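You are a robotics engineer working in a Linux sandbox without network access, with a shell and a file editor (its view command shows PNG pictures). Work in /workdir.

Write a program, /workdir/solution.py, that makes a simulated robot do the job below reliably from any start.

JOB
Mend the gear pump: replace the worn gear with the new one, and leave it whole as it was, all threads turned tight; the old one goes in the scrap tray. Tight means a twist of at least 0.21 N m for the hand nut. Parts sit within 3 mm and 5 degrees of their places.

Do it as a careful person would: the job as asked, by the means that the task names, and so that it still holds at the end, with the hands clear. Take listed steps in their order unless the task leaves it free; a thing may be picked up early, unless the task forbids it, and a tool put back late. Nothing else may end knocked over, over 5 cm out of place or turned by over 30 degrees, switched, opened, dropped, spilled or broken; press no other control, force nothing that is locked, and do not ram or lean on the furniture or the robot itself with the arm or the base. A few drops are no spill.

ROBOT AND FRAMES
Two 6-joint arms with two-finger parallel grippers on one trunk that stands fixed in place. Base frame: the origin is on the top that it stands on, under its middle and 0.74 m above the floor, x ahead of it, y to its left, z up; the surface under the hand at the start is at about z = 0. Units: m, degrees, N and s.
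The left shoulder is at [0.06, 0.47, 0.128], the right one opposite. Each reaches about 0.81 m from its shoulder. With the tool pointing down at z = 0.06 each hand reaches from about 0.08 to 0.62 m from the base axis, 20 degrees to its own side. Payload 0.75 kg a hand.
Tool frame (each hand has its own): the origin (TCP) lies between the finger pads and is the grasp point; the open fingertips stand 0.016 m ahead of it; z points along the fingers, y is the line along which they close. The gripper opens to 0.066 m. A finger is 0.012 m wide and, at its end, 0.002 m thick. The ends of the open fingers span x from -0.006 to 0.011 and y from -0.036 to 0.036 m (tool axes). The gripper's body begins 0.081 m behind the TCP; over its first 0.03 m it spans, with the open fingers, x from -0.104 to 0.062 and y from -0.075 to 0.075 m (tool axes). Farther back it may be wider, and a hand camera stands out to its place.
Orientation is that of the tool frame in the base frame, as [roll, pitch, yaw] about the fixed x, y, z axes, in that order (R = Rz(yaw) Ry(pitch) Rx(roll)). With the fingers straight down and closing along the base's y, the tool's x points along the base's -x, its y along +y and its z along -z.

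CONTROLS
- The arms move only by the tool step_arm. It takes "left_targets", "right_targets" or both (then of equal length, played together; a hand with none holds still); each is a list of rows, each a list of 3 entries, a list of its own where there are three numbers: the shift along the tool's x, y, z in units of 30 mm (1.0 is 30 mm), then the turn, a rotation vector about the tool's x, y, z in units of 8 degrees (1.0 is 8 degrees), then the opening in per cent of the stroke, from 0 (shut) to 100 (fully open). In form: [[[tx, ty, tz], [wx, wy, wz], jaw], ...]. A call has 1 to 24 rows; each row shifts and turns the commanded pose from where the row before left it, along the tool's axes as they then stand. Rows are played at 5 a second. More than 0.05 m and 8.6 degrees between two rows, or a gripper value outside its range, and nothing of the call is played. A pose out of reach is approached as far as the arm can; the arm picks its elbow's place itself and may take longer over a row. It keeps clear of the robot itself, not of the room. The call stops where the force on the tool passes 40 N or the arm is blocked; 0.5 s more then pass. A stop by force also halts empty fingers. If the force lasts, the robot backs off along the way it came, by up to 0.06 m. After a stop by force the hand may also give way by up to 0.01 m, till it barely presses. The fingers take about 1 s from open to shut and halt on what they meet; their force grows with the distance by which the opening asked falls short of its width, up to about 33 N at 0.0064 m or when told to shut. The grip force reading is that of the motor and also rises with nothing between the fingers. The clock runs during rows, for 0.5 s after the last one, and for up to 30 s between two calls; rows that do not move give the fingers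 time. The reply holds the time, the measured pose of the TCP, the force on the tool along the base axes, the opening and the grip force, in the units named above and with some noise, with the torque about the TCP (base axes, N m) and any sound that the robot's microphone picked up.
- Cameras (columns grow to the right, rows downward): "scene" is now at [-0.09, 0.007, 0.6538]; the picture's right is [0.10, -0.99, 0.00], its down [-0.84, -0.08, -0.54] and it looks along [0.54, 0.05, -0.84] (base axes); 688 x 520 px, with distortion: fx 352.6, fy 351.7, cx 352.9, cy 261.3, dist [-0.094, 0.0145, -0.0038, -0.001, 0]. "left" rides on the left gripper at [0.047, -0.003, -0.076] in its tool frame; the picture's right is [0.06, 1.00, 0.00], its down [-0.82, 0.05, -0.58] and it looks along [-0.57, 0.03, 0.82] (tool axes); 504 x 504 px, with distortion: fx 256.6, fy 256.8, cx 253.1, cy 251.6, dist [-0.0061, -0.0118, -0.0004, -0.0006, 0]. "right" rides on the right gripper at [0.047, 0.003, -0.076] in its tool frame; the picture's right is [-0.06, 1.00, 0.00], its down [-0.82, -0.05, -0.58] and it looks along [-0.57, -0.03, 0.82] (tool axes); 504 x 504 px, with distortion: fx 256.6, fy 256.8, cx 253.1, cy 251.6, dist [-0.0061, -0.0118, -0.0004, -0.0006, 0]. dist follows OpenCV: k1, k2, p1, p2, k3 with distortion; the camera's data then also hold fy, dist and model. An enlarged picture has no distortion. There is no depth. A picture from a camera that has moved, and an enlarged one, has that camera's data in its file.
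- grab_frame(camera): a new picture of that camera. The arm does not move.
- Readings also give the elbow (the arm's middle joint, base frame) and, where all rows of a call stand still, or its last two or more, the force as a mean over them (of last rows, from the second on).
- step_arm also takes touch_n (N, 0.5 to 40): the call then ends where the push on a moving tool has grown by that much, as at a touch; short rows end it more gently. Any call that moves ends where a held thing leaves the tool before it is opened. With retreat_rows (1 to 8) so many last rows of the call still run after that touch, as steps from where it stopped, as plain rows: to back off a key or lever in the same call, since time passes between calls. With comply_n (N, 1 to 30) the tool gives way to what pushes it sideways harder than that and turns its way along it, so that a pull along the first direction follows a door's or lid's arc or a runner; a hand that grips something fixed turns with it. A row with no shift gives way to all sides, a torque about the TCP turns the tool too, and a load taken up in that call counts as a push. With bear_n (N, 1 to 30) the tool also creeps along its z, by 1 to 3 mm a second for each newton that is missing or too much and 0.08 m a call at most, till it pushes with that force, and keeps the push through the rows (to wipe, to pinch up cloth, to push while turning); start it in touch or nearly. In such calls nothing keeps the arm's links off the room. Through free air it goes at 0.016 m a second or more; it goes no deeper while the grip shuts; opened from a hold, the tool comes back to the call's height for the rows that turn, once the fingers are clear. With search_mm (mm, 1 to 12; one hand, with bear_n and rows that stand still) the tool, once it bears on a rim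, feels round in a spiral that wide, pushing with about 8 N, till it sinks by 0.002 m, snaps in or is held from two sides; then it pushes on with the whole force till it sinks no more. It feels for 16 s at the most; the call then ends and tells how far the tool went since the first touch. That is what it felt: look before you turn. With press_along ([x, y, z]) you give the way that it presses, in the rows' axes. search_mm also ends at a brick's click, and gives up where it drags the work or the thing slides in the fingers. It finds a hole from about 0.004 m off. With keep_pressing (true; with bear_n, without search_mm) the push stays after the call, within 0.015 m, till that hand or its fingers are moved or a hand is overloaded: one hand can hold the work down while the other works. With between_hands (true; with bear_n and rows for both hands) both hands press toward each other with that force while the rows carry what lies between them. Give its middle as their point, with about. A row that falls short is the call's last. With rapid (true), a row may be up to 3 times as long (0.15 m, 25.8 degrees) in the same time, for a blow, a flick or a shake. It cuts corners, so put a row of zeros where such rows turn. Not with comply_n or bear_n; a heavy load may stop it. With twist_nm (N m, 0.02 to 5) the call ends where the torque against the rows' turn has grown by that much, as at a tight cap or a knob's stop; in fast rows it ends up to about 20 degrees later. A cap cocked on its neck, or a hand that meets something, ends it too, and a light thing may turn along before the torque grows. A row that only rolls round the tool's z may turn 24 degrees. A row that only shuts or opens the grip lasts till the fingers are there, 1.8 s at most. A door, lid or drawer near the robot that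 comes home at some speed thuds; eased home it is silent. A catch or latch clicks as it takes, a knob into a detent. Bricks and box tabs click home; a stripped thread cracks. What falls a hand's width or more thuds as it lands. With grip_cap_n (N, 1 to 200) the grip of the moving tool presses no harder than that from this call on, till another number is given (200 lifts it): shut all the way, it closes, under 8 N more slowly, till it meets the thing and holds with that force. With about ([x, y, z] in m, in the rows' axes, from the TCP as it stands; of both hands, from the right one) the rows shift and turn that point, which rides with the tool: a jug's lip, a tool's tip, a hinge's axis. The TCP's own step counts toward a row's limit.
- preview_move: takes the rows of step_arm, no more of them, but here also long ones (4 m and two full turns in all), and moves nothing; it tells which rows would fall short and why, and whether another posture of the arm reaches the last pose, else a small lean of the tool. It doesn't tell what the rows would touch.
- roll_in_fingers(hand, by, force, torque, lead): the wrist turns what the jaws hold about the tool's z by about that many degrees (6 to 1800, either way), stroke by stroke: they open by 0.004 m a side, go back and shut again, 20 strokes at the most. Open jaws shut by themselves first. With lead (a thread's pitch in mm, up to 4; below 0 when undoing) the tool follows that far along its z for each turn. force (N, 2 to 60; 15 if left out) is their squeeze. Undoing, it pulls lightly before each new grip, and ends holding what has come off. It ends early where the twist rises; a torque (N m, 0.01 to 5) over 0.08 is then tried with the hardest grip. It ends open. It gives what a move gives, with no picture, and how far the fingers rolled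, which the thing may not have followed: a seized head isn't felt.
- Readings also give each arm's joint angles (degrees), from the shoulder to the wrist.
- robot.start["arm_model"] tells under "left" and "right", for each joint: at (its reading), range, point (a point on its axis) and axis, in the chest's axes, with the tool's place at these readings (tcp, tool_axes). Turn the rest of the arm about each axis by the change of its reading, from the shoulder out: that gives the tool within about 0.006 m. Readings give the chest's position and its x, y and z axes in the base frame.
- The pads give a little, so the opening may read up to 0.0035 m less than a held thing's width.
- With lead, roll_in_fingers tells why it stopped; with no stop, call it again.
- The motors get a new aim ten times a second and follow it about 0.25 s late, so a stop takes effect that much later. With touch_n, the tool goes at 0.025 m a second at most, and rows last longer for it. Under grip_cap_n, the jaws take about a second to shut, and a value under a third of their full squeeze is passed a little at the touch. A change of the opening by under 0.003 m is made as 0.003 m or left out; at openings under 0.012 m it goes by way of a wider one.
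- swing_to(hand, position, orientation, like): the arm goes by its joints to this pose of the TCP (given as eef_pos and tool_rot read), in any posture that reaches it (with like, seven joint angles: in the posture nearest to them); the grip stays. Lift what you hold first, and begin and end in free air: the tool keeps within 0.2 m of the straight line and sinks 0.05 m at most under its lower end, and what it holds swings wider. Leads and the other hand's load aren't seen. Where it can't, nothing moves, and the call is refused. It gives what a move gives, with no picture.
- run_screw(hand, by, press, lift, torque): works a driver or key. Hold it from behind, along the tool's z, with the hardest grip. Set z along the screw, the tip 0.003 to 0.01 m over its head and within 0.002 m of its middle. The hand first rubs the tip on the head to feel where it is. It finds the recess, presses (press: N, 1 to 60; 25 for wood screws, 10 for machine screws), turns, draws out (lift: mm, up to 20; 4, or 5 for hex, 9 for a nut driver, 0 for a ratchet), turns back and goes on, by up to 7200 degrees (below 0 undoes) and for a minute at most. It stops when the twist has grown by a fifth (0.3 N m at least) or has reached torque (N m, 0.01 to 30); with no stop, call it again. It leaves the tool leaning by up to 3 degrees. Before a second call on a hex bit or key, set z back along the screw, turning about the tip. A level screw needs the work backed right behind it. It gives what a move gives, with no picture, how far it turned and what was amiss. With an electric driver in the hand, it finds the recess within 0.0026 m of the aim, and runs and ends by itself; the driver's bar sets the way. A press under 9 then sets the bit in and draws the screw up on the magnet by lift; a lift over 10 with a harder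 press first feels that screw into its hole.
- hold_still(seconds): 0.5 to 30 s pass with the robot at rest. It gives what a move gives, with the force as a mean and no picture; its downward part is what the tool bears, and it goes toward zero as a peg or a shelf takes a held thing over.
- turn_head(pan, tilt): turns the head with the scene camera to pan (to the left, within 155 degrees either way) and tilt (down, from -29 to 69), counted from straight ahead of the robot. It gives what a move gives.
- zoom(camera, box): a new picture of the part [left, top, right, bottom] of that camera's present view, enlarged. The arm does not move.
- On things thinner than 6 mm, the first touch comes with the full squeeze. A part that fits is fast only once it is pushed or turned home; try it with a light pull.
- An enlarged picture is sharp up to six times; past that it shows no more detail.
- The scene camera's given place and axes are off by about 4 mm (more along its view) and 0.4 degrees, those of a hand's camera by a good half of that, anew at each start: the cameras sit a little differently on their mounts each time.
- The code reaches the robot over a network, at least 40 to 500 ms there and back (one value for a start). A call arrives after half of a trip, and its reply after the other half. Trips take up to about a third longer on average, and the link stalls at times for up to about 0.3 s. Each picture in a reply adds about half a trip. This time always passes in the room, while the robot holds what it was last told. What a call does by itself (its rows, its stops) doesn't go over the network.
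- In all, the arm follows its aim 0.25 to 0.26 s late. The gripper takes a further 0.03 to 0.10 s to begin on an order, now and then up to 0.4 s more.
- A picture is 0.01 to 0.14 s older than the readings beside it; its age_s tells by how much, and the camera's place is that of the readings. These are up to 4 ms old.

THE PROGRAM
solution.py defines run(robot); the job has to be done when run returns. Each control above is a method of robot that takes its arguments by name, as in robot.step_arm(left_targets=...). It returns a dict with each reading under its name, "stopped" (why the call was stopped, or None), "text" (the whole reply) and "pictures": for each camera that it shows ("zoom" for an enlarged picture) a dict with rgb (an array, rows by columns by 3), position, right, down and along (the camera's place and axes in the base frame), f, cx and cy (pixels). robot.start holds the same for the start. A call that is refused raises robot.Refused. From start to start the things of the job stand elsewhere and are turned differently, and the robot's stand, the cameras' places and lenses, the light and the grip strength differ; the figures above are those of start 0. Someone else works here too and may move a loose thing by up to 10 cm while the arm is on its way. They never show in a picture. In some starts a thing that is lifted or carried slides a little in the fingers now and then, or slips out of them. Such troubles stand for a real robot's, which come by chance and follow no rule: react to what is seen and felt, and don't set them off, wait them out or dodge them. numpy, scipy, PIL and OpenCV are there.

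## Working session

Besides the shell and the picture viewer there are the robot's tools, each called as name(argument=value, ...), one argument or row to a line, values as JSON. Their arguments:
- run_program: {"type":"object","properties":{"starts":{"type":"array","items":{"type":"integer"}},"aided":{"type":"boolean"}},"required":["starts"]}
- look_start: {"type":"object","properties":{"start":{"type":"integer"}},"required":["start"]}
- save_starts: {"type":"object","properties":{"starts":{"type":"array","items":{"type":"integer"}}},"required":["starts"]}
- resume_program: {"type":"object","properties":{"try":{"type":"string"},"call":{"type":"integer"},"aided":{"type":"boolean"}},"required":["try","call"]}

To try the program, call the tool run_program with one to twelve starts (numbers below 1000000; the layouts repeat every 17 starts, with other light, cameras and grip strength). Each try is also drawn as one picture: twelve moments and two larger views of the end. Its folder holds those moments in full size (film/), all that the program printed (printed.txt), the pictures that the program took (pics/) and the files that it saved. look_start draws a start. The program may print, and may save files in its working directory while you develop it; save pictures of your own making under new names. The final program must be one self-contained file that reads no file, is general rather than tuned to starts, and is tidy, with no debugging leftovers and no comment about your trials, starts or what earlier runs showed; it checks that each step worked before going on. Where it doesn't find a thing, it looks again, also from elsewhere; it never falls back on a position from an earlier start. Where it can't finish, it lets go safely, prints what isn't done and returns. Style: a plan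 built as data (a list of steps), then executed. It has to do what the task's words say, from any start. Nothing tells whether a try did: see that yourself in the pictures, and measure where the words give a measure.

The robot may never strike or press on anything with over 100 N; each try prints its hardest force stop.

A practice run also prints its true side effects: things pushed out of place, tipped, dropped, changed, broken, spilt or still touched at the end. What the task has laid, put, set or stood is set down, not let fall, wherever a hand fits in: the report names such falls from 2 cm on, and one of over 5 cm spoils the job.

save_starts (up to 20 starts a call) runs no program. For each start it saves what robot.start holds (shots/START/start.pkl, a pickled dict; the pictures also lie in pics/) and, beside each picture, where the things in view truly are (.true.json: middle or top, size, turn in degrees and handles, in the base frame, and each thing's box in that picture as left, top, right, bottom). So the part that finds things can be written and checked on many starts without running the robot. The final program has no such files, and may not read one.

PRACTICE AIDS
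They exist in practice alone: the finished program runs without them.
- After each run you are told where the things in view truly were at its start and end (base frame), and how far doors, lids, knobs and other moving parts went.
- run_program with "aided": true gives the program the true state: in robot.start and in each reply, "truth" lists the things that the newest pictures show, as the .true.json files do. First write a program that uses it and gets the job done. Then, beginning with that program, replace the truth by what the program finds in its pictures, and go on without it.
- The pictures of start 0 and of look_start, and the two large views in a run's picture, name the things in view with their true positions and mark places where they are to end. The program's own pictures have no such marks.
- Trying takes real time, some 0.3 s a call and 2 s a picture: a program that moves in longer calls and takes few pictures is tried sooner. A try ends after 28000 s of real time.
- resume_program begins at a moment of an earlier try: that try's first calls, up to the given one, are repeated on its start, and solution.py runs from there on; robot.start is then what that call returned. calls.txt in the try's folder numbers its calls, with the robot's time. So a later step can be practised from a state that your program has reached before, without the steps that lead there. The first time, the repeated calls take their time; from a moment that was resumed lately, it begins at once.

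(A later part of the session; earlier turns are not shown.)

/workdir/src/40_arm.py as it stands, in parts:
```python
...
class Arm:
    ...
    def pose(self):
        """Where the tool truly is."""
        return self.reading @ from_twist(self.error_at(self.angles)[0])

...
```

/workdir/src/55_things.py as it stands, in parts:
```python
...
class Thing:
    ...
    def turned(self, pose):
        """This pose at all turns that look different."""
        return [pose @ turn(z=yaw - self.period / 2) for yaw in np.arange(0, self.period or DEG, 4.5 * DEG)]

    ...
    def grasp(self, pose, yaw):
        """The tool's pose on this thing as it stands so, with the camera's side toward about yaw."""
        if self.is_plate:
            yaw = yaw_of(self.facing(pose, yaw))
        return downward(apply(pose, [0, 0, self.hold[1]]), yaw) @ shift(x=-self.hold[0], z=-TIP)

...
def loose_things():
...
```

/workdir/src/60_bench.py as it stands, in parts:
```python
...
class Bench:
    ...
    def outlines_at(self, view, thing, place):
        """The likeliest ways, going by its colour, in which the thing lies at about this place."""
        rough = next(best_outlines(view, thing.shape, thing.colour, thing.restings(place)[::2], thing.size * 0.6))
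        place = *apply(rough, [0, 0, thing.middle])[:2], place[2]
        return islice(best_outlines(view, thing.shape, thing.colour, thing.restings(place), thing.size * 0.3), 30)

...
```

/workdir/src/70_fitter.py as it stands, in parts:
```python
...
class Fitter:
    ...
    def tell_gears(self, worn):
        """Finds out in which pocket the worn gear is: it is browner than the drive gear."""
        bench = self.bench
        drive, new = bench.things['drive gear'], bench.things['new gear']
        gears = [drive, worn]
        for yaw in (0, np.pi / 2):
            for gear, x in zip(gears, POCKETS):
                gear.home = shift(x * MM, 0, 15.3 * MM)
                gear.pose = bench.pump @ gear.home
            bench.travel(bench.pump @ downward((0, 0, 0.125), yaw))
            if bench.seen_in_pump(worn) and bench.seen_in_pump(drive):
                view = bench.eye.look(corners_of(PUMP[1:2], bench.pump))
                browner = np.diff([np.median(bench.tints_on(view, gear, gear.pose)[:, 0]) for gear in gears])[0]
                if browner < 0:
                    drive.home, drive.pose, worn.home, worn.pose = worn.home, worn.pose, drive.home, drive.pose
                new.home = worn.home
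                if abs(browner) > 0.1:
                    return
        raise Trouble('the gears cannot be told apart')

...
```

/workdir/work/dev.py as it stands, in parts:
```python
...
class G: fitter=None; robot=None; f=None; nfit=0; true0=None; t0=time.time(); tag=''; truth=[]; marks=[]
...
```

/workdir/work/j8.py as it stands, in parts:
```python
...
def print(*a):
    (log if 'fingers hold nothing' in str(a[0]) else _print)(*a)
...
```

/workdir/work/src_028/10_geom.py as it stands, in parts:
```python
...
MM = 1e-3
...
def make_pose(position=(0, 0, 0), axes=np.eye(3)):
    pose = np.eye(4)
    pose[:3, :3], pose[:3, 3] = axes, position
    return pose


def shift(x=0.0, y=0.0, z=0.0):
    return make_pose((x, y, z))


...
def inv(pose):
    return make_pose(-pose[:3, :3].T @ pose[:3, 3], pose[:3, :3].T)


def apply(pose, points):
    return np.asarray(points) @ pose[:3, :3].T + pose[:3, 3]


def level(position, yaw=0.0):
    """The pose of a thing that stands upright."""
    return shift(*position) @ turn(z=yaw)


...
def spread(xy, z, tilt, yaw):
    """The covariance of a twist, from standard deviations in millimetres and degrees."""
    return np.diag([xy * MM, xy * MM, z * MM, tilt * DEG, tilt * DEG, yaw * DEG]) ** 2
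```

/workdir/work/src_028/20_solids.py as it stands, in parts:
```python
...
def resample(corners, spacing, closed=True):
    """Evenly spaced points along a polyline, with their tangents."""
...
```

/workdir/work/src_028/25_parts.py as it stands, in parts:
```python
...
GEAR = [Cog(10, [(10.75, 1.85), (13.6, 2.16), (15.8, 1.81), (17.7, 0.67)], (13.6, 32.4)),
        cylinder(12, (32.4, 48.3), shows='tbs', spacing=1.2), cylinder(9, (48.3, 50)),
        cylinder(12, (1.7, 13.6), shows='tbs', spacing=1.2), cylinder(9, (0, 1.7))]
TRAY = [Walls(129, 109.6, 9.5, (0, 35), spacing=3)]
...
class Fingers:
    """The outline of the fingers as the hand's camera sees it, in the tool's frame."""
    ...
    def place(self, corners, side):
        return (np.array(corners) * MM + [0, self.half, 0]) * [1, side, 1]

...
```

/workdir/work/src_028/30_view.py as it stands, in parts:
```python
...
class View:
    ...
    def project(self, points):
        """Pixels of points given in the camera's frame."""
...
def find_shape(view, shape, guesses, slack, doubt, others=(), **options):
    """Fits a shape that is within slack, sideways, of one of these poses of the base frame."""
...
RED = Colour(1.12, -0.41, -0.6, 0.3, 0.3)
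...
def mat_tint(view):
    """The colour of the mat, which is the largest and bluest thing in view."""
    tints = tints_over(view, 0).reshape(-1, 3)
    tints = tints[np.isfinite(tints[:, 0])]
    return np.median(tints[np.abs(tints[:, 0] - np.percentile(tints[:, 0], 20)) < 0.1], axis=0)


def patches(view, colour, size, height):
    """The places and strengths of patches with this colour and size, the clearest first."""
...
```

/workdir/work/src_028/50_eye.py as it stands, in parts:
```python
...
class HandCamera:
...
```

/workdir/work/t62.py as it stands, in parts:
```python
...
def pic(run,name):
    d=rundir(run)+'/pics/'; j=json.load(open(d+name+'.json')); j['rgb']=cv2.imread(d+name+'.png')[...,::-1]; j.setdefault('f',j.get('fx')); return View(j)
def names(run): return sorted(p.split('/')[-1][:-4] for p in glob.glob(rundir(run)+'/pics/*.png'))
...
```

View /workdir/work/a.png

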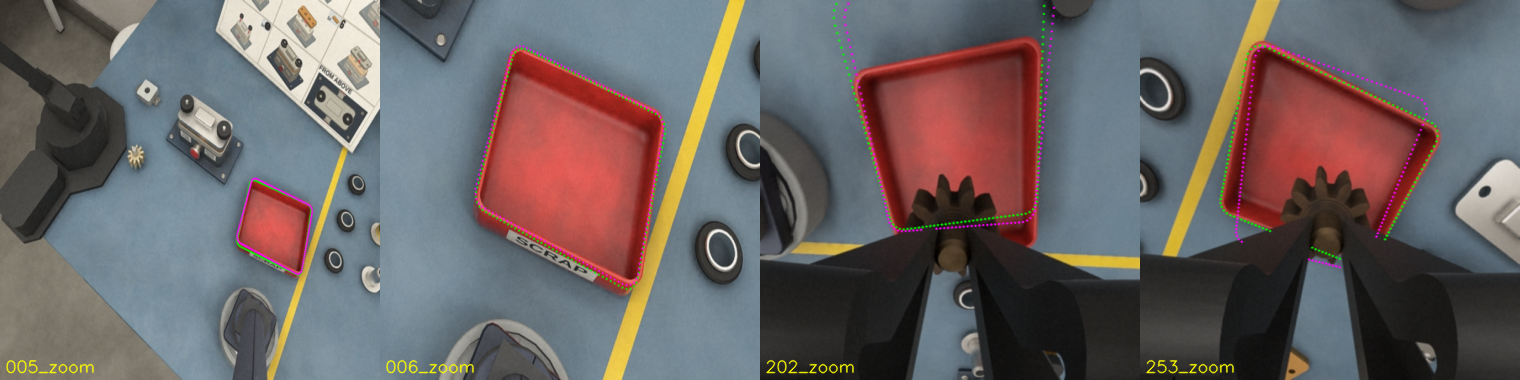

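```bash
cd /workdir && cat > work/t63.py <<'EOF'
from t62 import *
b=Bench.__new__(Bench); b.things=loose_things(); b.held=None; b.pump=level((.21,.222,0),np.pi/2); tray=b.things['tray']
cases=[]
for run in ['032_%d'%k for k in range(61,73)]+['033_64','033_70']:
    N=names(run); scene=pic(run,[n for n in N if 'scene' in n][-1]); smat=mat_tint(scene); hmat=mat_tint(pic(run,[n for n in N if 'left' in n][1]))
    for n in ['006_zoom']+['202_zoom','227_zoom','253_zoom']*(run=='032_64'):
        v=pic(run,n); v.mat=smat if v.pose[2,3]>.5 else hmat; others=[]
        if v.pose[2,3]<.5:
            F=Fingers(.0107); mount=make_pose(HandCamera.DESIGN_PLACE,Rotation.from_euler('xyz',(-35.09,0,86.56),degrees=True).as_matrix())
            for side in (1,-1): cv2.fillPoly(v.blocked,[np.rint(v.project(apply(inv(mount),resample(F.place(F.SHADOW,side),MM)[0]))).astype(np.int32)],1)
            v.blocked=cv2.dilate(v.blocked,np.ones((9,9))); g=b.things['worn gear']; others=[(GEAR,inv(mount)@inv(g.grasp(np.eye(4),0)))]
        P=patches(v,RED,.11,.0245); G=list(b.outlines_at(v,tray,np.r_[P[0][0],0])); out=[]
        for slack,tilt,zs in [(5,6,[0]),(22,6,[0]),(22,1.5,[0]),(30,1.5,[-8,0,8]),(30,6,[-8,0,8]),(30,6,[0,-8]),(30,6,[-8]),(30,6,[8])]:
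            fit=find_shape(v,TRAY,[shift(z=z*MM)@p for p in tray.turned(G[0]) for z in zs],slack*MM,spread(6,6,tilt,8),others,glare=.7,reaches=(8,8,5,5,3,2,1.5))
            out.append('%.2f(%+d)'%(fit.support,(v.pose@fit.pose)[2,3]/MM))
        print(run,n,*out)
EOF
work/py work/t63.py
```

```text
032_61 006_zoom 0.95(-2) 0.95(-2) 0.95(-2) 0.99(+7) 1.00(+7) 0.95(-2) 0.95(-2) 1.00(+7)
032_62 006_zoom 0.97(+1) 0.97(+1) 0.97(+1) 0.94(-6) 0.94(-6) 0.94(-6) 0.94(-6) 0.97(+3)
032_63 006_zoom 1.00(+2) 1.00(+2) 1.00(+2) 1.00(+2) 1.00(+2) 1.00(+2) 0.93(-8) 0.91(+1)
032_64 006_zoom 0.43(-3) 0.99(+6) 0.99(+6) 0.95(-5) 0.94(-5) 0.94(-5) 0.94(-5) 0.99(+7)
032_64 202_zoom 0.89(-2) 0.95(+0) 0.94(+0) 0.90(-7) 0.90(-6) 0.90(-6) 0.90(-6) 0.94(+0)
032_64 227_zoom 0.96(-2) 0.99(-1) 0.99(-1) 0.99(-1) 0.99(-1) 0.99(-1) 0.99(-7) 0.97(+0)
032_64 253_zoom 0.70(+0) 1.00(+0) 1.00(+0) 1.00(+0) 1.00(+0) 1.00(+0) 0.99(-6) 1.00(+0)
032_65 006_zoom 0.97(-2) 0.97(-2) 0.97(-2) 0.93(-10) 0.93(-10) 0.93(-10) 0.93(-10) 0.89(+8)
032_66 006_zoom 0.93(-2) 0.93(-2) 0.93(-2) 0.93(-2) 0.93(-2) 0.93(-2) 0.93(-2) 0.92(+14)
032_67 006_zoom 0.92(+8) 0.96(-2) 0.97(-2) 0.95(-11) 0.95(-11) 0.95(-11) 0.95(-11) 0.92(+9)
032_68 006_zoom 0.93(+0) 0.93(+0) 0.93(+2) 0.95(-12) 0.95(-12) 0.95(-12) 0.95(-12) 0.84(+4)
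032_69 006_zoom 0.56(-5) 0.93(-4) 0.93(-4) 0.96(-3) 0.95(-3) 0.95(-3) 0.95(-3) 0.98(+6)
032_70 006_zoom 0.95(+0) 0.95(+0) 0.95(+0) 0.95(+0) 0.95(+0) 0.95(+0) 0.96(-8) 0.95(+8)
032_71 006_zoom 0.97(-4) 0.97(-4) 0.97(-4) 0.97(-5) 0.97(-5) 0.97(-5) 0.97(-5) 0.80(+8)
032_72 006_zoom 0.84(+1) 0.95(-1) 0.95(-1) 0.95(-1) 0.95(-1) 0.95(-1) 0.96(-9) 0.95(+8)
033_64 006_zoom 0.43(-3) 0.99(+6) 0.99(+6) 0.95(-5) 0.94(-5) 0.94(-5) 0.94(-5) 0.99(+7)
033_70 006_zoom 0.95(+0) 0.95(+0) 0.95(+0) 0.95(+0) 0.95(+0) 0.95(+0) 0.96(-8) 0.95(+8)
```

```bash
cd /workdir && wc -l src/*.py && cat mk
```

```text
   75 src/10_geom.py
  164 src/20_solids.py
   66 src/25_parts.py
  264 src/30_view.py
  230 src/40_arm.py
   74 src/50_eye.py
  145 src/55_things.py
  433 src/60_bench.py
  297 src/70_fitter.py
   50 src/90_plan.py
 1798 total
#!/bin/bash
# mk [job] : build solution.py (with a job: wrapped for development)
cd /workdir
if [ -z "$1" ]; then cat src/*.py > solution.py; else cat src/*.py work/dev.py work/$1.py > solution.py; fi
python3 -m py_compile solution.py && wc -l solution.py
```

```bash
cd /workdir && cat src/60_bench.py
```

```text
# ----------------------------------------------------------------------------
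# The bench: what is known of the things, and the ways to look for them
# ----------------------------------------------------------------------------

EASY_YAW = 75 * DEG  # here the gripper's long back points away from the leaflet
OPEN_AIR = np.array([0.23, 0.27])  # here the hand can turn all round without meeting the robot
LEAFLET_LEAN = 0.3


class Bench:
    def __init__(self, robot, arm):
        self.robot, self.arm = robot, arm
        self.eye = HandCamera(robot, arm)
        self.scene = View(robot.start['pictures']['scene'])
        self.things = loose_things()
        self.pump = None
        self.leaflet_gap = None  # over the area: how far it is to the foot of the leaflet
        self.bare = None  # over the area: where there was nothing but the mat at the last overview
        self.held = None
        self.grip = None  # the held thing's pose in the tool's frame

    def solids(self, *but):
        """The shape and pose of all that is known."""
        if self.held:
            self.held.pose = self.arm.pose @ self.grip
        known = [(thing.shape, thing.pose) for thing in self.things.values() if thing not in but]
        return [(shape, pose) for shape, pose in known + [(PUMP, self.pump)] * (PUMP not in but) if pose is not None]

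    def alike(self, thing):
        """The other known things of its colour."""
        return [other for other in self.things.values()
                if other.colour is thing.colour and other is not thing and other.pose is not None]

    def hiding(self, view, but):
        return [(shape, inv(view.pose) @ pose) for shape, pose in self.solids(but)]

    def relief(self, but):
        """How high the floor is over the area: the mat, or the top of what a thing can lie on."""
        heights = np.zeros(AREA.shape[:2])
        for shape, pose in self.solids(but, self.held, *(thing for thing in self.things.values() if thing.topples)):
            for solid in shape:
                corners = corners_of([solid], pose)
                top = TRAY_FLOOR if shape is TRAY else corners[:, 2].max()
                heights = np.maximum(heights, top * covered(corners))
        return heights

    def room_for(self, tool, jaw, but):
        """How far the hand, coming down, stays from all that is known, and its body from all that may be there."""
        robot = [(ROBOT_POST, np.eye(4)), (ARM_FOOT, shift(*self.arm.pivots[0, :2]))]
        body = apply(tool, HAND_BODY)
        hand = np.vstack([body] + [apply(shift(z=z * MM) @ tool, finger_points(jaw)) for z in (0, 12, 24, 36)])
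        leaflet = value_at(self.leaflet_gap, hand) + LEAFLET_LEAN * hand[:, 2] - 10 * MM
        below = body[:, 2] - np.where(value_at(self.bare, body), 10 * MM, 35 * MM)
        return min(clearance(hand, self.solids(but, self.held) + robot), leaflet.min(), below.min())

    def grips(self, thing):
        return self.arm.holding if thing.fallen else abs(self.arm.opening - thing.width) < 3.5 * MM

    def in_pump(self, thing):
        """Whether the thing is on its studs or in its pocket, or right over them."""
        return (thing.home is not None and thing.pose is not None
                and norm((self.pump @ thing.home - thing.pose)[:2, 3]) < 6 * MM)

    def raised(self, thing):
        return (thing.pose - self.pump @ thing.home)[2, 3]

    def is_seated(self, thing):
        """Whether the thing rests in its place; a nut, on its thread."""
        return (self.in_pump(thing) and tilt_of(thing.pose) < 4 * DEG
                and self.raised(thing) < (THREAD + 3.5 * MM if thing.shape is NUT else 2.5 * MM))

    def is_aside(self, thing):
        under = corners_of(thing.shape, thing.pose) * [1, 1, 0]
        return clearance(under, [(PUMP[:1], self.pump)]) > 0

    def is_in_tray(self, thing):
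        tray = self.things['tray']
        return tray.pose is not None and (np.abs(apply(inv(tray.pose), thing.centre)[:2]) < tray.shape[0].core).all()

    def travel(self, tool):
        """Takes the tool there, with what it holds higher than the pump, and round any cramped place."""
        arm, here = self.arm, self.arm.pose
        spin = arm.angles[5] - arm.aim(tool)[1][5]
        if norm((tool - here)[:2, 3]) < 12 * MM and abs(spin) < 20 * DEG:
            return arm.travel(tool, 0)
        lowest = apply(here, [0, 0, TIP])[2]
        if self.held:
            lowest = min(lowest, corners_of(self.held.shape, here @ self.grip)[:, 2].min())
        height = STUD_TOP + 18 * MM + here[2, 3] - lowest
        start, end = (shift(z=max(height - pose[2, 3], 0)) @ pose for pose in (here, tool))
        way = [pose for part in np.linspace(0.1, 0.9, 9)
               for pose in (start @ turn(z=spin * part), shift(*(start - end)[:3, 3] * part) @ end)]
        if min(self.room_for(pose, arm.opening, None) for pose in way) < 5 * MM:
            swing = arm.bearing(OPEN_AIR) - arm.bearing(here[:2, 3])
            arm.travel(downward((*OPEN_AIR, start[2, 3]), yaw_of(here) + swing), height)
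        arm.travel(tool, height)

    def yaw_at_pump(self, thing):
        """Where the camera's side goes: outward at a nut, to see past the cover, and inward at a gear."""
        return yaw_of(self.pump) + np.pi * (thing.home[0, 3] * (1 if thing.shape is GEAR else -1) > 0)

    def best_grasp(self, thing, tools):
        """The best of these poses of the tool on a thing, by room for the hand and ease for the wrist."""
        yaw = self.yaw_at_pump(thing) if self.in_pump(thing) else EASY_YAW

        def cost(tool):
            room = min(self.room_for(tool, thing.jaw_at(tool), thing), 10 * MM) / MM
            axis = thing.pose[:3, 2] @ tool[:3, :3] if thing.fallen else [0, 0, -1]
            askew = np.arccos(np.clip(-axis[2], -1, 1)) / (5 * DEG) + 10 * abs(axis[1])
            failures = sum((np.abs(to_twist(inv(tool) @ other)) < 3 * [0.03] + 3 * [35 * DEG]).all()
                           for other in thing.shunned)
            return (wrap(yaw_of(tool) - yaw) / (90 * DEG)) ** 2 + askew + 12 * failures - 3 * room

        for tool in sorted(tools, key=cost):
            if self.arm.reaches(tool):
                return tool
        raise Trouble('a thing is out of reach')

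    # Pictures of the whole area

    def face_the_work(self):
        way = np.r_[AREA.mean((0, 1)), 0] - self.scene.pose[:3, 3]
        self.robot.turn_head(pan=np.arctan2(way[1], way[0]) / DEG, tilt=np.arctan2(-way[2], norm(way[:2])) / DEG)
        self.scene = View(self.robot.grab_frame(camera='scene')['pictures']['scene'])
        self.scene.mat = mat_tint(self.scene)
        paper = ndimage.binary_closing(PAPER.likeness(tints_over(self.scene, 0)) > 0.4, iterations=2)
        labels = ndimage.label(paper)[0]
        sheet = labels == np.bincount(labels[paper], minlength=2)[1:].argmax() + 1
        sheet = covered(AREA[sheet]) if sheet.sum() > 1200 else AREA[..., 0] > AREA[..., 0].max() - CELL
        self.leaflet_gap = ndimage.distance_transform_edt(~sheet) * CELL - depth_in(sheet)

    def look_down(self, at):
        """The scene camera's picture, enlarged on these points."""
        box = box_around(self.scene, at, 0, 1 / 6)
        return View(self.robot.zoom(camera='scene', box=box)['pictures']['zoom'], self.scene.mat)

    def overview(self):
        """A picture of the whole area. A place is bare if the mat shows at it and through the air above it."""
        view = self.look_down(lifted(AREA[15:-45:20, 30:-20:20].reshape(-1, 2), 0))
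        self.bare = np.all([ndimage.median_filter(MAT.likeness(tints_over(view, z * MM)), 3) > 0.25
                            for z in (0, 14, 28)], 0)
        return view

    def lookouts(self, near):
        """Pictures of the area from one place after another."""
        yield self.overview()
        for aside in [(0, 0), (0.07, 0.1), (0.07, -0.1), (-0.1, -0.1), (0, 0.18)]:
            tool = downward((*near + aside, 0.22), np.pi / 2)
            if self.arm.reaches(tool) and value_at(self.leaflet_gap, tool[None, :3, 3])[0] > 0.06:
                self.travel(tool)
                view = self.eye.look()
                view.mat = mat_tint(view)
                yield view
                yield self.overview()

    def spots_on(self, bare, thing):
        """The bare places and turns that have room for a thing and the fingers, nearest to the pump first."""
        room = depth_in(bare)
        stride = 7 if thing.fallen else 2
        places = AREA[::stride, ::stride].reshape(-1, 2)
        places = places[(norm(places - self.arm.pivots[0, :2]) > 0.2) & (value_at(self.leaflet_gap, places) > 0.05)]
        yaws = np.arange(-60, 300, 30) if thing.fallen else np.array([90, 60, 120, 30, 150] if thing.is_plate else [90])
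        inland = np.minimum(value_at(depth_in(covered(AREA[self.bare])), places), norm(places) - 0.06)
        behind, across = places[:, 0] > self.pump[0, 3] + 0.03, places[:, 1] < 0.05
        distance = norm(places - self.pump[:2, 3]) + 3 * np.maximum(0.15 - inland, 0) + 0.1 * behind + 0.3 * across
        options = []
        for yaw in yaws * DEG:
            least = value_at(room, places[:, None] + apply(turn(z=yaw), thing.footprint())[:, :2]).min(1)
            cost = distance - 15 * np.minimum(least, 20 * MM) + 0.02 * abs(yaw - np.pi / 2)
            options += [(cost[n], *places[n], yaw) for n in np.flatnonzero(least > 5 * MM)]
        return [((x, y, 0), yaw) for _, x, y, yaw in sorted(options)]

    def spot_for(self, bare, thing, grip):
        """The best pose on a bare place that the hand can give a thing with this grip, as upright as may be."""
        back = -inv(grip)[:2, 2]
        spin = np.pi - np.arctan2(back[1], back[0]) if thing.fallen else 0
        spots = self.spots_on(bare, thing)
        for tilt in np.array(thing.rests if thing.fallen else [0]) * DEG:
            for place, yaw in spots:
                pose = thing.resting(place, yaw, tilt, spin)
                tool = pose @ inv(grip)
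                if apply(tool, HAND_BODY)[:, 2].min() < 18 * MM:
                    break
                if self.room_for(tool, thing.jaw + 8 * MM, thing) > 8 * MM and self.arm.reaches(tool):
                    return pose

    def free_spot(self):
        """A pose on the mat for the held thing, which leaves room for the plates that are still to come off."""
        self.overview()
        bare = self.bare.copy()
        for shape, pose in self.solids(self.held):
            bare &= ~covered(corners_of(shape, pose))
        plates = [thing for thing in self.things.values() if thing.is_plate and self.in_pump(thing)]
        spare = bare.copy()
        for plate in [] if self.held.is_plate else plates:
            spot = self.spot_for(spare, plate, inv(plate.grasp(np.eye(4), 0)))
            if spot is not None:
                spare &= ~covered(apply(spot, plate.footprint()))
        for places in (spare, bare):
            spot = self.spot_for(places, self.held, self.grip)
            if spot is not None:
                return spot
        raise Trouble('there is no free place on the mat')

    # The pump

    def whole_pump(self):
        stack = [Prism(113.5, 53.5, 10, (66, 75)), Prism(113.5, 48, 10, (48, 66), shows=''),
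                 Prism(42, 22, 3, (75, 87), shows='')]
        return PUMP + stack + [cylinder(28.6, (75, 92.3), (x, 0)) for x in STUDS]

    def pump_in(self, view):
        """The closed pump's pose, going by its two nuts; None if this picture does not show it."""
        shape, fits = self.whole_pump(), []
        nuts = [place for place, _ in patches(view, BLACK, 0.029, 0.087)[:20]]
        for one, other in combinations(nuts, 2):
            way = (one - other) * np.sign(one[1] - other[1] or 1)
            if abs(norm(way) - (STUDS[0] - STUDS[1]) * MM) < 9 * MM:
                guess = level((*(one + other) / 2, 0), np.arctan2(way[1], way[0]))
                fits.append(find_shape(view, shape, [guess @ turn(z=k * DEG) for k in (0, -3, 3)], 8 * MM,
                                       spread(8, 0.1, 0.3, 4), reaches=(3, 2, 1.5, 1.5)))
        best = max(fits, key=lambda fit: fit.support * (fit.count > 100), default=None)
        if best and best.support > 0.7 and best.count > 100:
            pose = view.pose @ best.pose
            return level((*pose[:2, 3], 0), yaw_of(pose))

    def first_bearings(self):
        """Looks at the closed pump from above. Tells whether it was there."""
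        view = self.eye.look()
        self.eye.mat = mat_tint(view)
        guesses = [self.pump @ turn(z=k * DEG) for k in range(-9, 10, 3)]
        fit = find_shape(view, self.whole_pump(), guesses, 0.04, spread(20, 20, 5, 5),
                         reaches=(8, 8, 5, 5, 3, 2, 1.5))
        if fit.support > 0.8:
            self.eye.adopt(view, self.pump, fit)
        return fit.support > 0.8

    def take_bearings(self):
        """Corrects the arm's readings by a picture of the pump, if enough of it shows."""
        view = self.eye.look(corners_of(PUMP, self.pump))
        doubt, others = self.eye.doubt(self.pump), self.hiding(view, PUMP)
        fit = fit_edges(view, PUMP, inv(view.pose) @ self.pump, doubt, others)
        if fit.support < 0.75:
            fit = find_shape(view, PUMP, [self.pump], 10 * MM, 4 * doubt, others)
        if fit.support > 0.75 and fit.count > 12:
            self.eye.adopt(view, self.pump, fit)

    # Single things

    def surroundings(self, thing, poses, slack):
        """Points round a thing that is within slack of one of these poses."""
        corners = np.vstack([corners_of(thing.shape, pose)[::4] for pose in poses])
        return np.vstack([corners + [x, y, 0] for x in (slack, -slack) for y in (slack, -slack)])

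    def tints_on(self, view, thing, pose):
        """The colours that a picture has where the face of this thing's body would be."""
        body = thing.shape[0]
        face = lifted(body.rim[0] * 0.62, thing.middle + (body.top - thing.middle) * pose[2, 2])
        tints = view.tints(view.pixels_of(apply(pose, face))[None])[0]
        return tints[np.isfinite(tints[:, 0])]

    def accept(self, view, thing, fit, by_shape=1.0):
        """Notes the thing's pose if this fit shows it, and not its twin. Over by_shape, any colour will do."""
        pose = view.pose @ fit.pose
        tints = self.tints_on(view, thing, pose)
        coloured = len(tints) > 5 and np.percentile(thing.colour.likeness(tints), 70) > 0.3
        twins = [other for shape, other in self.solids(thing) if shape is thing.shape]
        found = (fit.support > (thing.proof if coloured else by_shape) and fit.count > 25
                 and all(norm((twin - pose)[:3, 3]) > 15 * MM for twin in twins))
        if found:
            thing.pose = thing.facing(pose, yaw_of(thing.pose)) if thing.is_plate and thing.pose is not None else pose
        return found

    def recognise(self, thing, guesses, slack, doubt):
        """Looks for the thing within slack of these poses, through the hand's camera."""
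        view = self.eye.look(self.surroundings(thing, guesses, slack))
        fit = find_shape(view, thing.shape, guesses, slack, doubt, self.hiding(view, thing), glare=0.7)
        return self.accept(view, thing, fit, by_shape=thing.proof if thing.fallen else 0.85)

    def outlines_at(self, view, thing, place):
        """The likeliest ways, going by its colour, in which the thing lies at about this place."""
        rough = next(best_outlines(view, thing.shape, thing.colour, thing.restings(place)[::2], thing.size * 0.6))
        place = *apply(rough, [0, 0, thing.middle])[:2], place[2]
        return islice(best_outlines(view, thing.shape, thing.colour, thing.restings(place), thing.size * 0.3), 30)

    def identify(self, view, thing, guesses):
        """Looks in a picture for the thing, lying roughly in one of these ways. A nut or gear must show whole."""
        others, (body, *ends), fits = self.hiding(view, thing), thing.shape, []

        def share(fit):
            return fit.count / len(edges_in(view, thing.shape, fit.pose, ())[0]) if thing.topples else fit.support

        def ends_shown(pose):
            return fit_edges(view, ends, pose, spread(0.3, 0.3, 0.3, 0.3), others + [([body], pose)],
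                             reaches=(2, 1.5)).evidence

        for guess in guesses:
            fits.append(find_shape(view, thing.shape, thing.turned(guess), 5 * MM, spread(6, 6, 6, 8), others,
                                   glare=0.7, reaches=(8, 8, 5, 5, 3, 2, 1.5)))
            if share(fits[-1]) > thing.proof + 0.07:
                break
        fit = max(fits, key=share)
        if thing.topples:
            flipped = fit.pose @ shift(z=thing.middle) @ turn(x=np.pi) @ shift(z=-thing.middle)
            fit = fit_edges(view, thing.shape, max(fit.pose, flipped, key=ends_shown), spread(1, 1, 2, 2), others,
                            glare=0.7, reaches=(3, 2, 1.5))
        return share(fit) > thing.proof + 0.02 and self.accept(view, thing, fit)

    def seen_in_pump(self, thing):
        """Measures how far a thing stands over its home; the hand is above it."""
        self.take_bearings()
        home = self.pump @ thing.home
        for heights in ([np.clip(self.raised(thing), 0, thing.entry)], np.arange(0, thing.entry + 3 * MM, 3 * MM)):
            guesses = [shift(z=z) @ home for z in heights]
            if thing.shape is GEAR:
                guesses = [pose for guess in guesses for pose in thing.turned(guess)]
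            if self.recognise(thing, guesses, 2 * MM, spread(0.5, 3, 1.5, 3)):
                return True
        return False

    def seen_near(self, thing, guesses, slack):
        return self.recognise(thing, guesses, slack, spread(slack / MM, 4, 3 if thing.fallen else 1.5, 5))

    def seen_again(self, thing):
        return self.in_pump(thing) and self.seen_in_pump(thing) or self.seen_near(thing, [thing.pose], 8 * MM)

    def hover_over(self, thing, pose):
        """Takes the hand to where its camera has a good view of a thing that stands so. Gives the grasp below."""
        if not self.held:
            self.arm.jaw = thing.jaw
        rise = thing.height - thing.hold[1] + (0.11 if self.held or thing.shape is TRAY else 0.04)
        tool = self.best_grasp(thing, thing.grasps_from_above(pose))
        self.travel(max((shift(z=rise + more) @ tool for more in np.arange(10) * 10 * MM),
                        key=lambda tool: min(self.room_for(tool, STROKE, thing), 10 * MM)))
        return tool

    def unexplained(self, view, thing, near):
        """The places, each on its floor, of the patches in a picture that may be the thing; the likeliest first."""
        eye, relief, found = view.pose[:3, 3], self.relief(thing), []
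        height = thing.shape[0].top * 0.7
        floors = np.arange(STUD_TOP, 0, -2 * MM)
        alike = [(other.shape, other.pose) for other in self.alike(thing)]
        for place, strength in patches(view, thing.colour, thing.size, height):
            ray = eye + np.outer((floors + height - eye[2]) / (height - eye[2]), np.r_[place, height] - eye)
            landed = value_at(relief, ray) > floors - 2 * MM
            for point in ray[landed & ~np.r_[False, landed[:-1]]]:
                if clearance(point[None], alike) > 3 * MM:
                    found.append((strength / (1 + (norm(point[:2] - near) / 0.15) ** 2), *point[:2]))
        places = np.array(sorted(found, reverse=True)).reshape(-1, 3)[:, 1:]
        places = places[(value_at(self.leaflet_gap, places) > 10 * MM) & (norm(places - near) < 0.32)]
        return [place for place in np.column_stack([places, value_at(relief, places)])
                if self.arm.reaches(downward(place + [0, 0, 0.06], EASY_YAW))]

    def take_stock(self):
        """Notes the pump's parts, and where the scene camera shows what else the hand must keep clear of."""
        for thing in self.things.values():
            thing.pose = None if thing.home is None else self.pump @ thing.home
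        for thing in self.things['tray'], self.things['new gear']:
            for place in self.unexplained(self.overview(), thing, self.pump[:2, 3])[:4]:
                view = self.look_down(self.surroundings(thing, thing.turned(thing.resting(place)), 20 * MM))
                if self.identify(view, thing, self.outlines_at(view, thing, place)):
                    break

    def revisit(self, thing):
        """Looks for the thing where it was last seen, or under where it was last held."""
        if self.in_pump(thing):
            self.hover_over(thing, self.pump @ thing.home @ shift(z=min(self.raised(thing), thing.entry)))
            return self.seen_in_pump(thing)
        place = *thing.centre[:2], value_at(self.relief(thing), thing.centre[None])[0]
        upright = thing.resting(place, yaw_of(thing.pose))
        if thing.topples and tilt_of(thing.pose) > FALLEN:
            return self.inspect(thing, np.array(place))
        self.hover_over(thing, upright)
        return self.seen_near(thing, thing.turned(upright), 10 * MM + thing.size / 5)

    def inspect(self, thing, place):
        """Looks from above for the thing at about this place, however it lies."""
        if thing.home is not None and norm(place[:2] - (self.pump @ thing.home)[:2, 3]) < 25 * MM:
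            before, thing.pose = thing.pose, self.pump @ thing.home
            if self.revisit(thing):
                return True
            view = self.eye.look(self.surroundings(thing, [thing.pose @ shift(z=thing.entry / 2)], 10 * MM))
            if self.identify(view, thing, thing.askew(thing.pose)):
                return True
            thing.pose = before
        upright = thing.resting(place, yaw_of(self.pump))
        tool = self.hover_over(thing, upright)
        view = self.eye.look(self.surroundings(thing, thing.turned(upright), 25 * MM))
        found = any(self.identify(view, thing, self.outlines_at(view, thing, spot))
                    for spot in self.unexplained(view, thing, place[:2])[:2] + [place])
        thing.shunned += [] if found else [tool]
        return found

    def search(self, thing):
        near, tried = (self.pump if thing.pose is None else thing.pose)[:2, 3], []
        for view in self.lookouts(near):
            places = self.unexplained(view, thing, near)
            for place in islice((new for new in places if all(norm(new - old) > 10 * MM for old in tried)), 3):
                tried.append(place)
                if self.inspect(thing, place):
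                    return True
        return False

    def locate(self, thing):
        """Ends with the hand over the thing and its pose freshly measured."""
        if not (thing.pose is not None and self.revisit(thing) or self.search(thing)):
            for twin in self.alike(thing):
                twin.pose = twin.pose if self.in_pump(twin) else None
            raise Trouble('a part is nowhere to be seen')
        thing.fallen = thing.topples and tilt_of(thing.pose) > FALLEN

    def measure_grip(self):
        """Measures how the held thing sits in the fingers. Tells whether it could."""
        thing = self.held
        if not self.arm.holding:
            raise Trouble('the fingers hold nothing')
        tool, pivot = self.arm.pose, shift(z=TIP - 4 * MM)
        slides = [tool @ pivot @ turn(y=pitch * DEG) @ shift(z=z * MM) @ inv(pivot) @ self.grip
                  for pitch in range(-28, 29, 7) for z in (-3, 0, 3, 6)]
        tries = [([tool @ self.grip], 3 * MM, spread(1.5, 1, 2 if thing.period else 0.2, 3)),
                 (slides, 10 * MM, spread(6, 2, 4, 3))]
        if thing.fallen:
            tries[0] = (thing.turned(tool @ self.grip), 5 * MM, spread(4, 4, 4, 5))
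        found = self.grips(thing) and any(self.recognise(thing, *each) for each in tries)
        if found:
            self.grip = inv(self.arm.pose) @ thing.pose
        return found

    def check_grip(self):
        if not self.measure_grip():
            raise Trouble('the held part is not where it should be')
```

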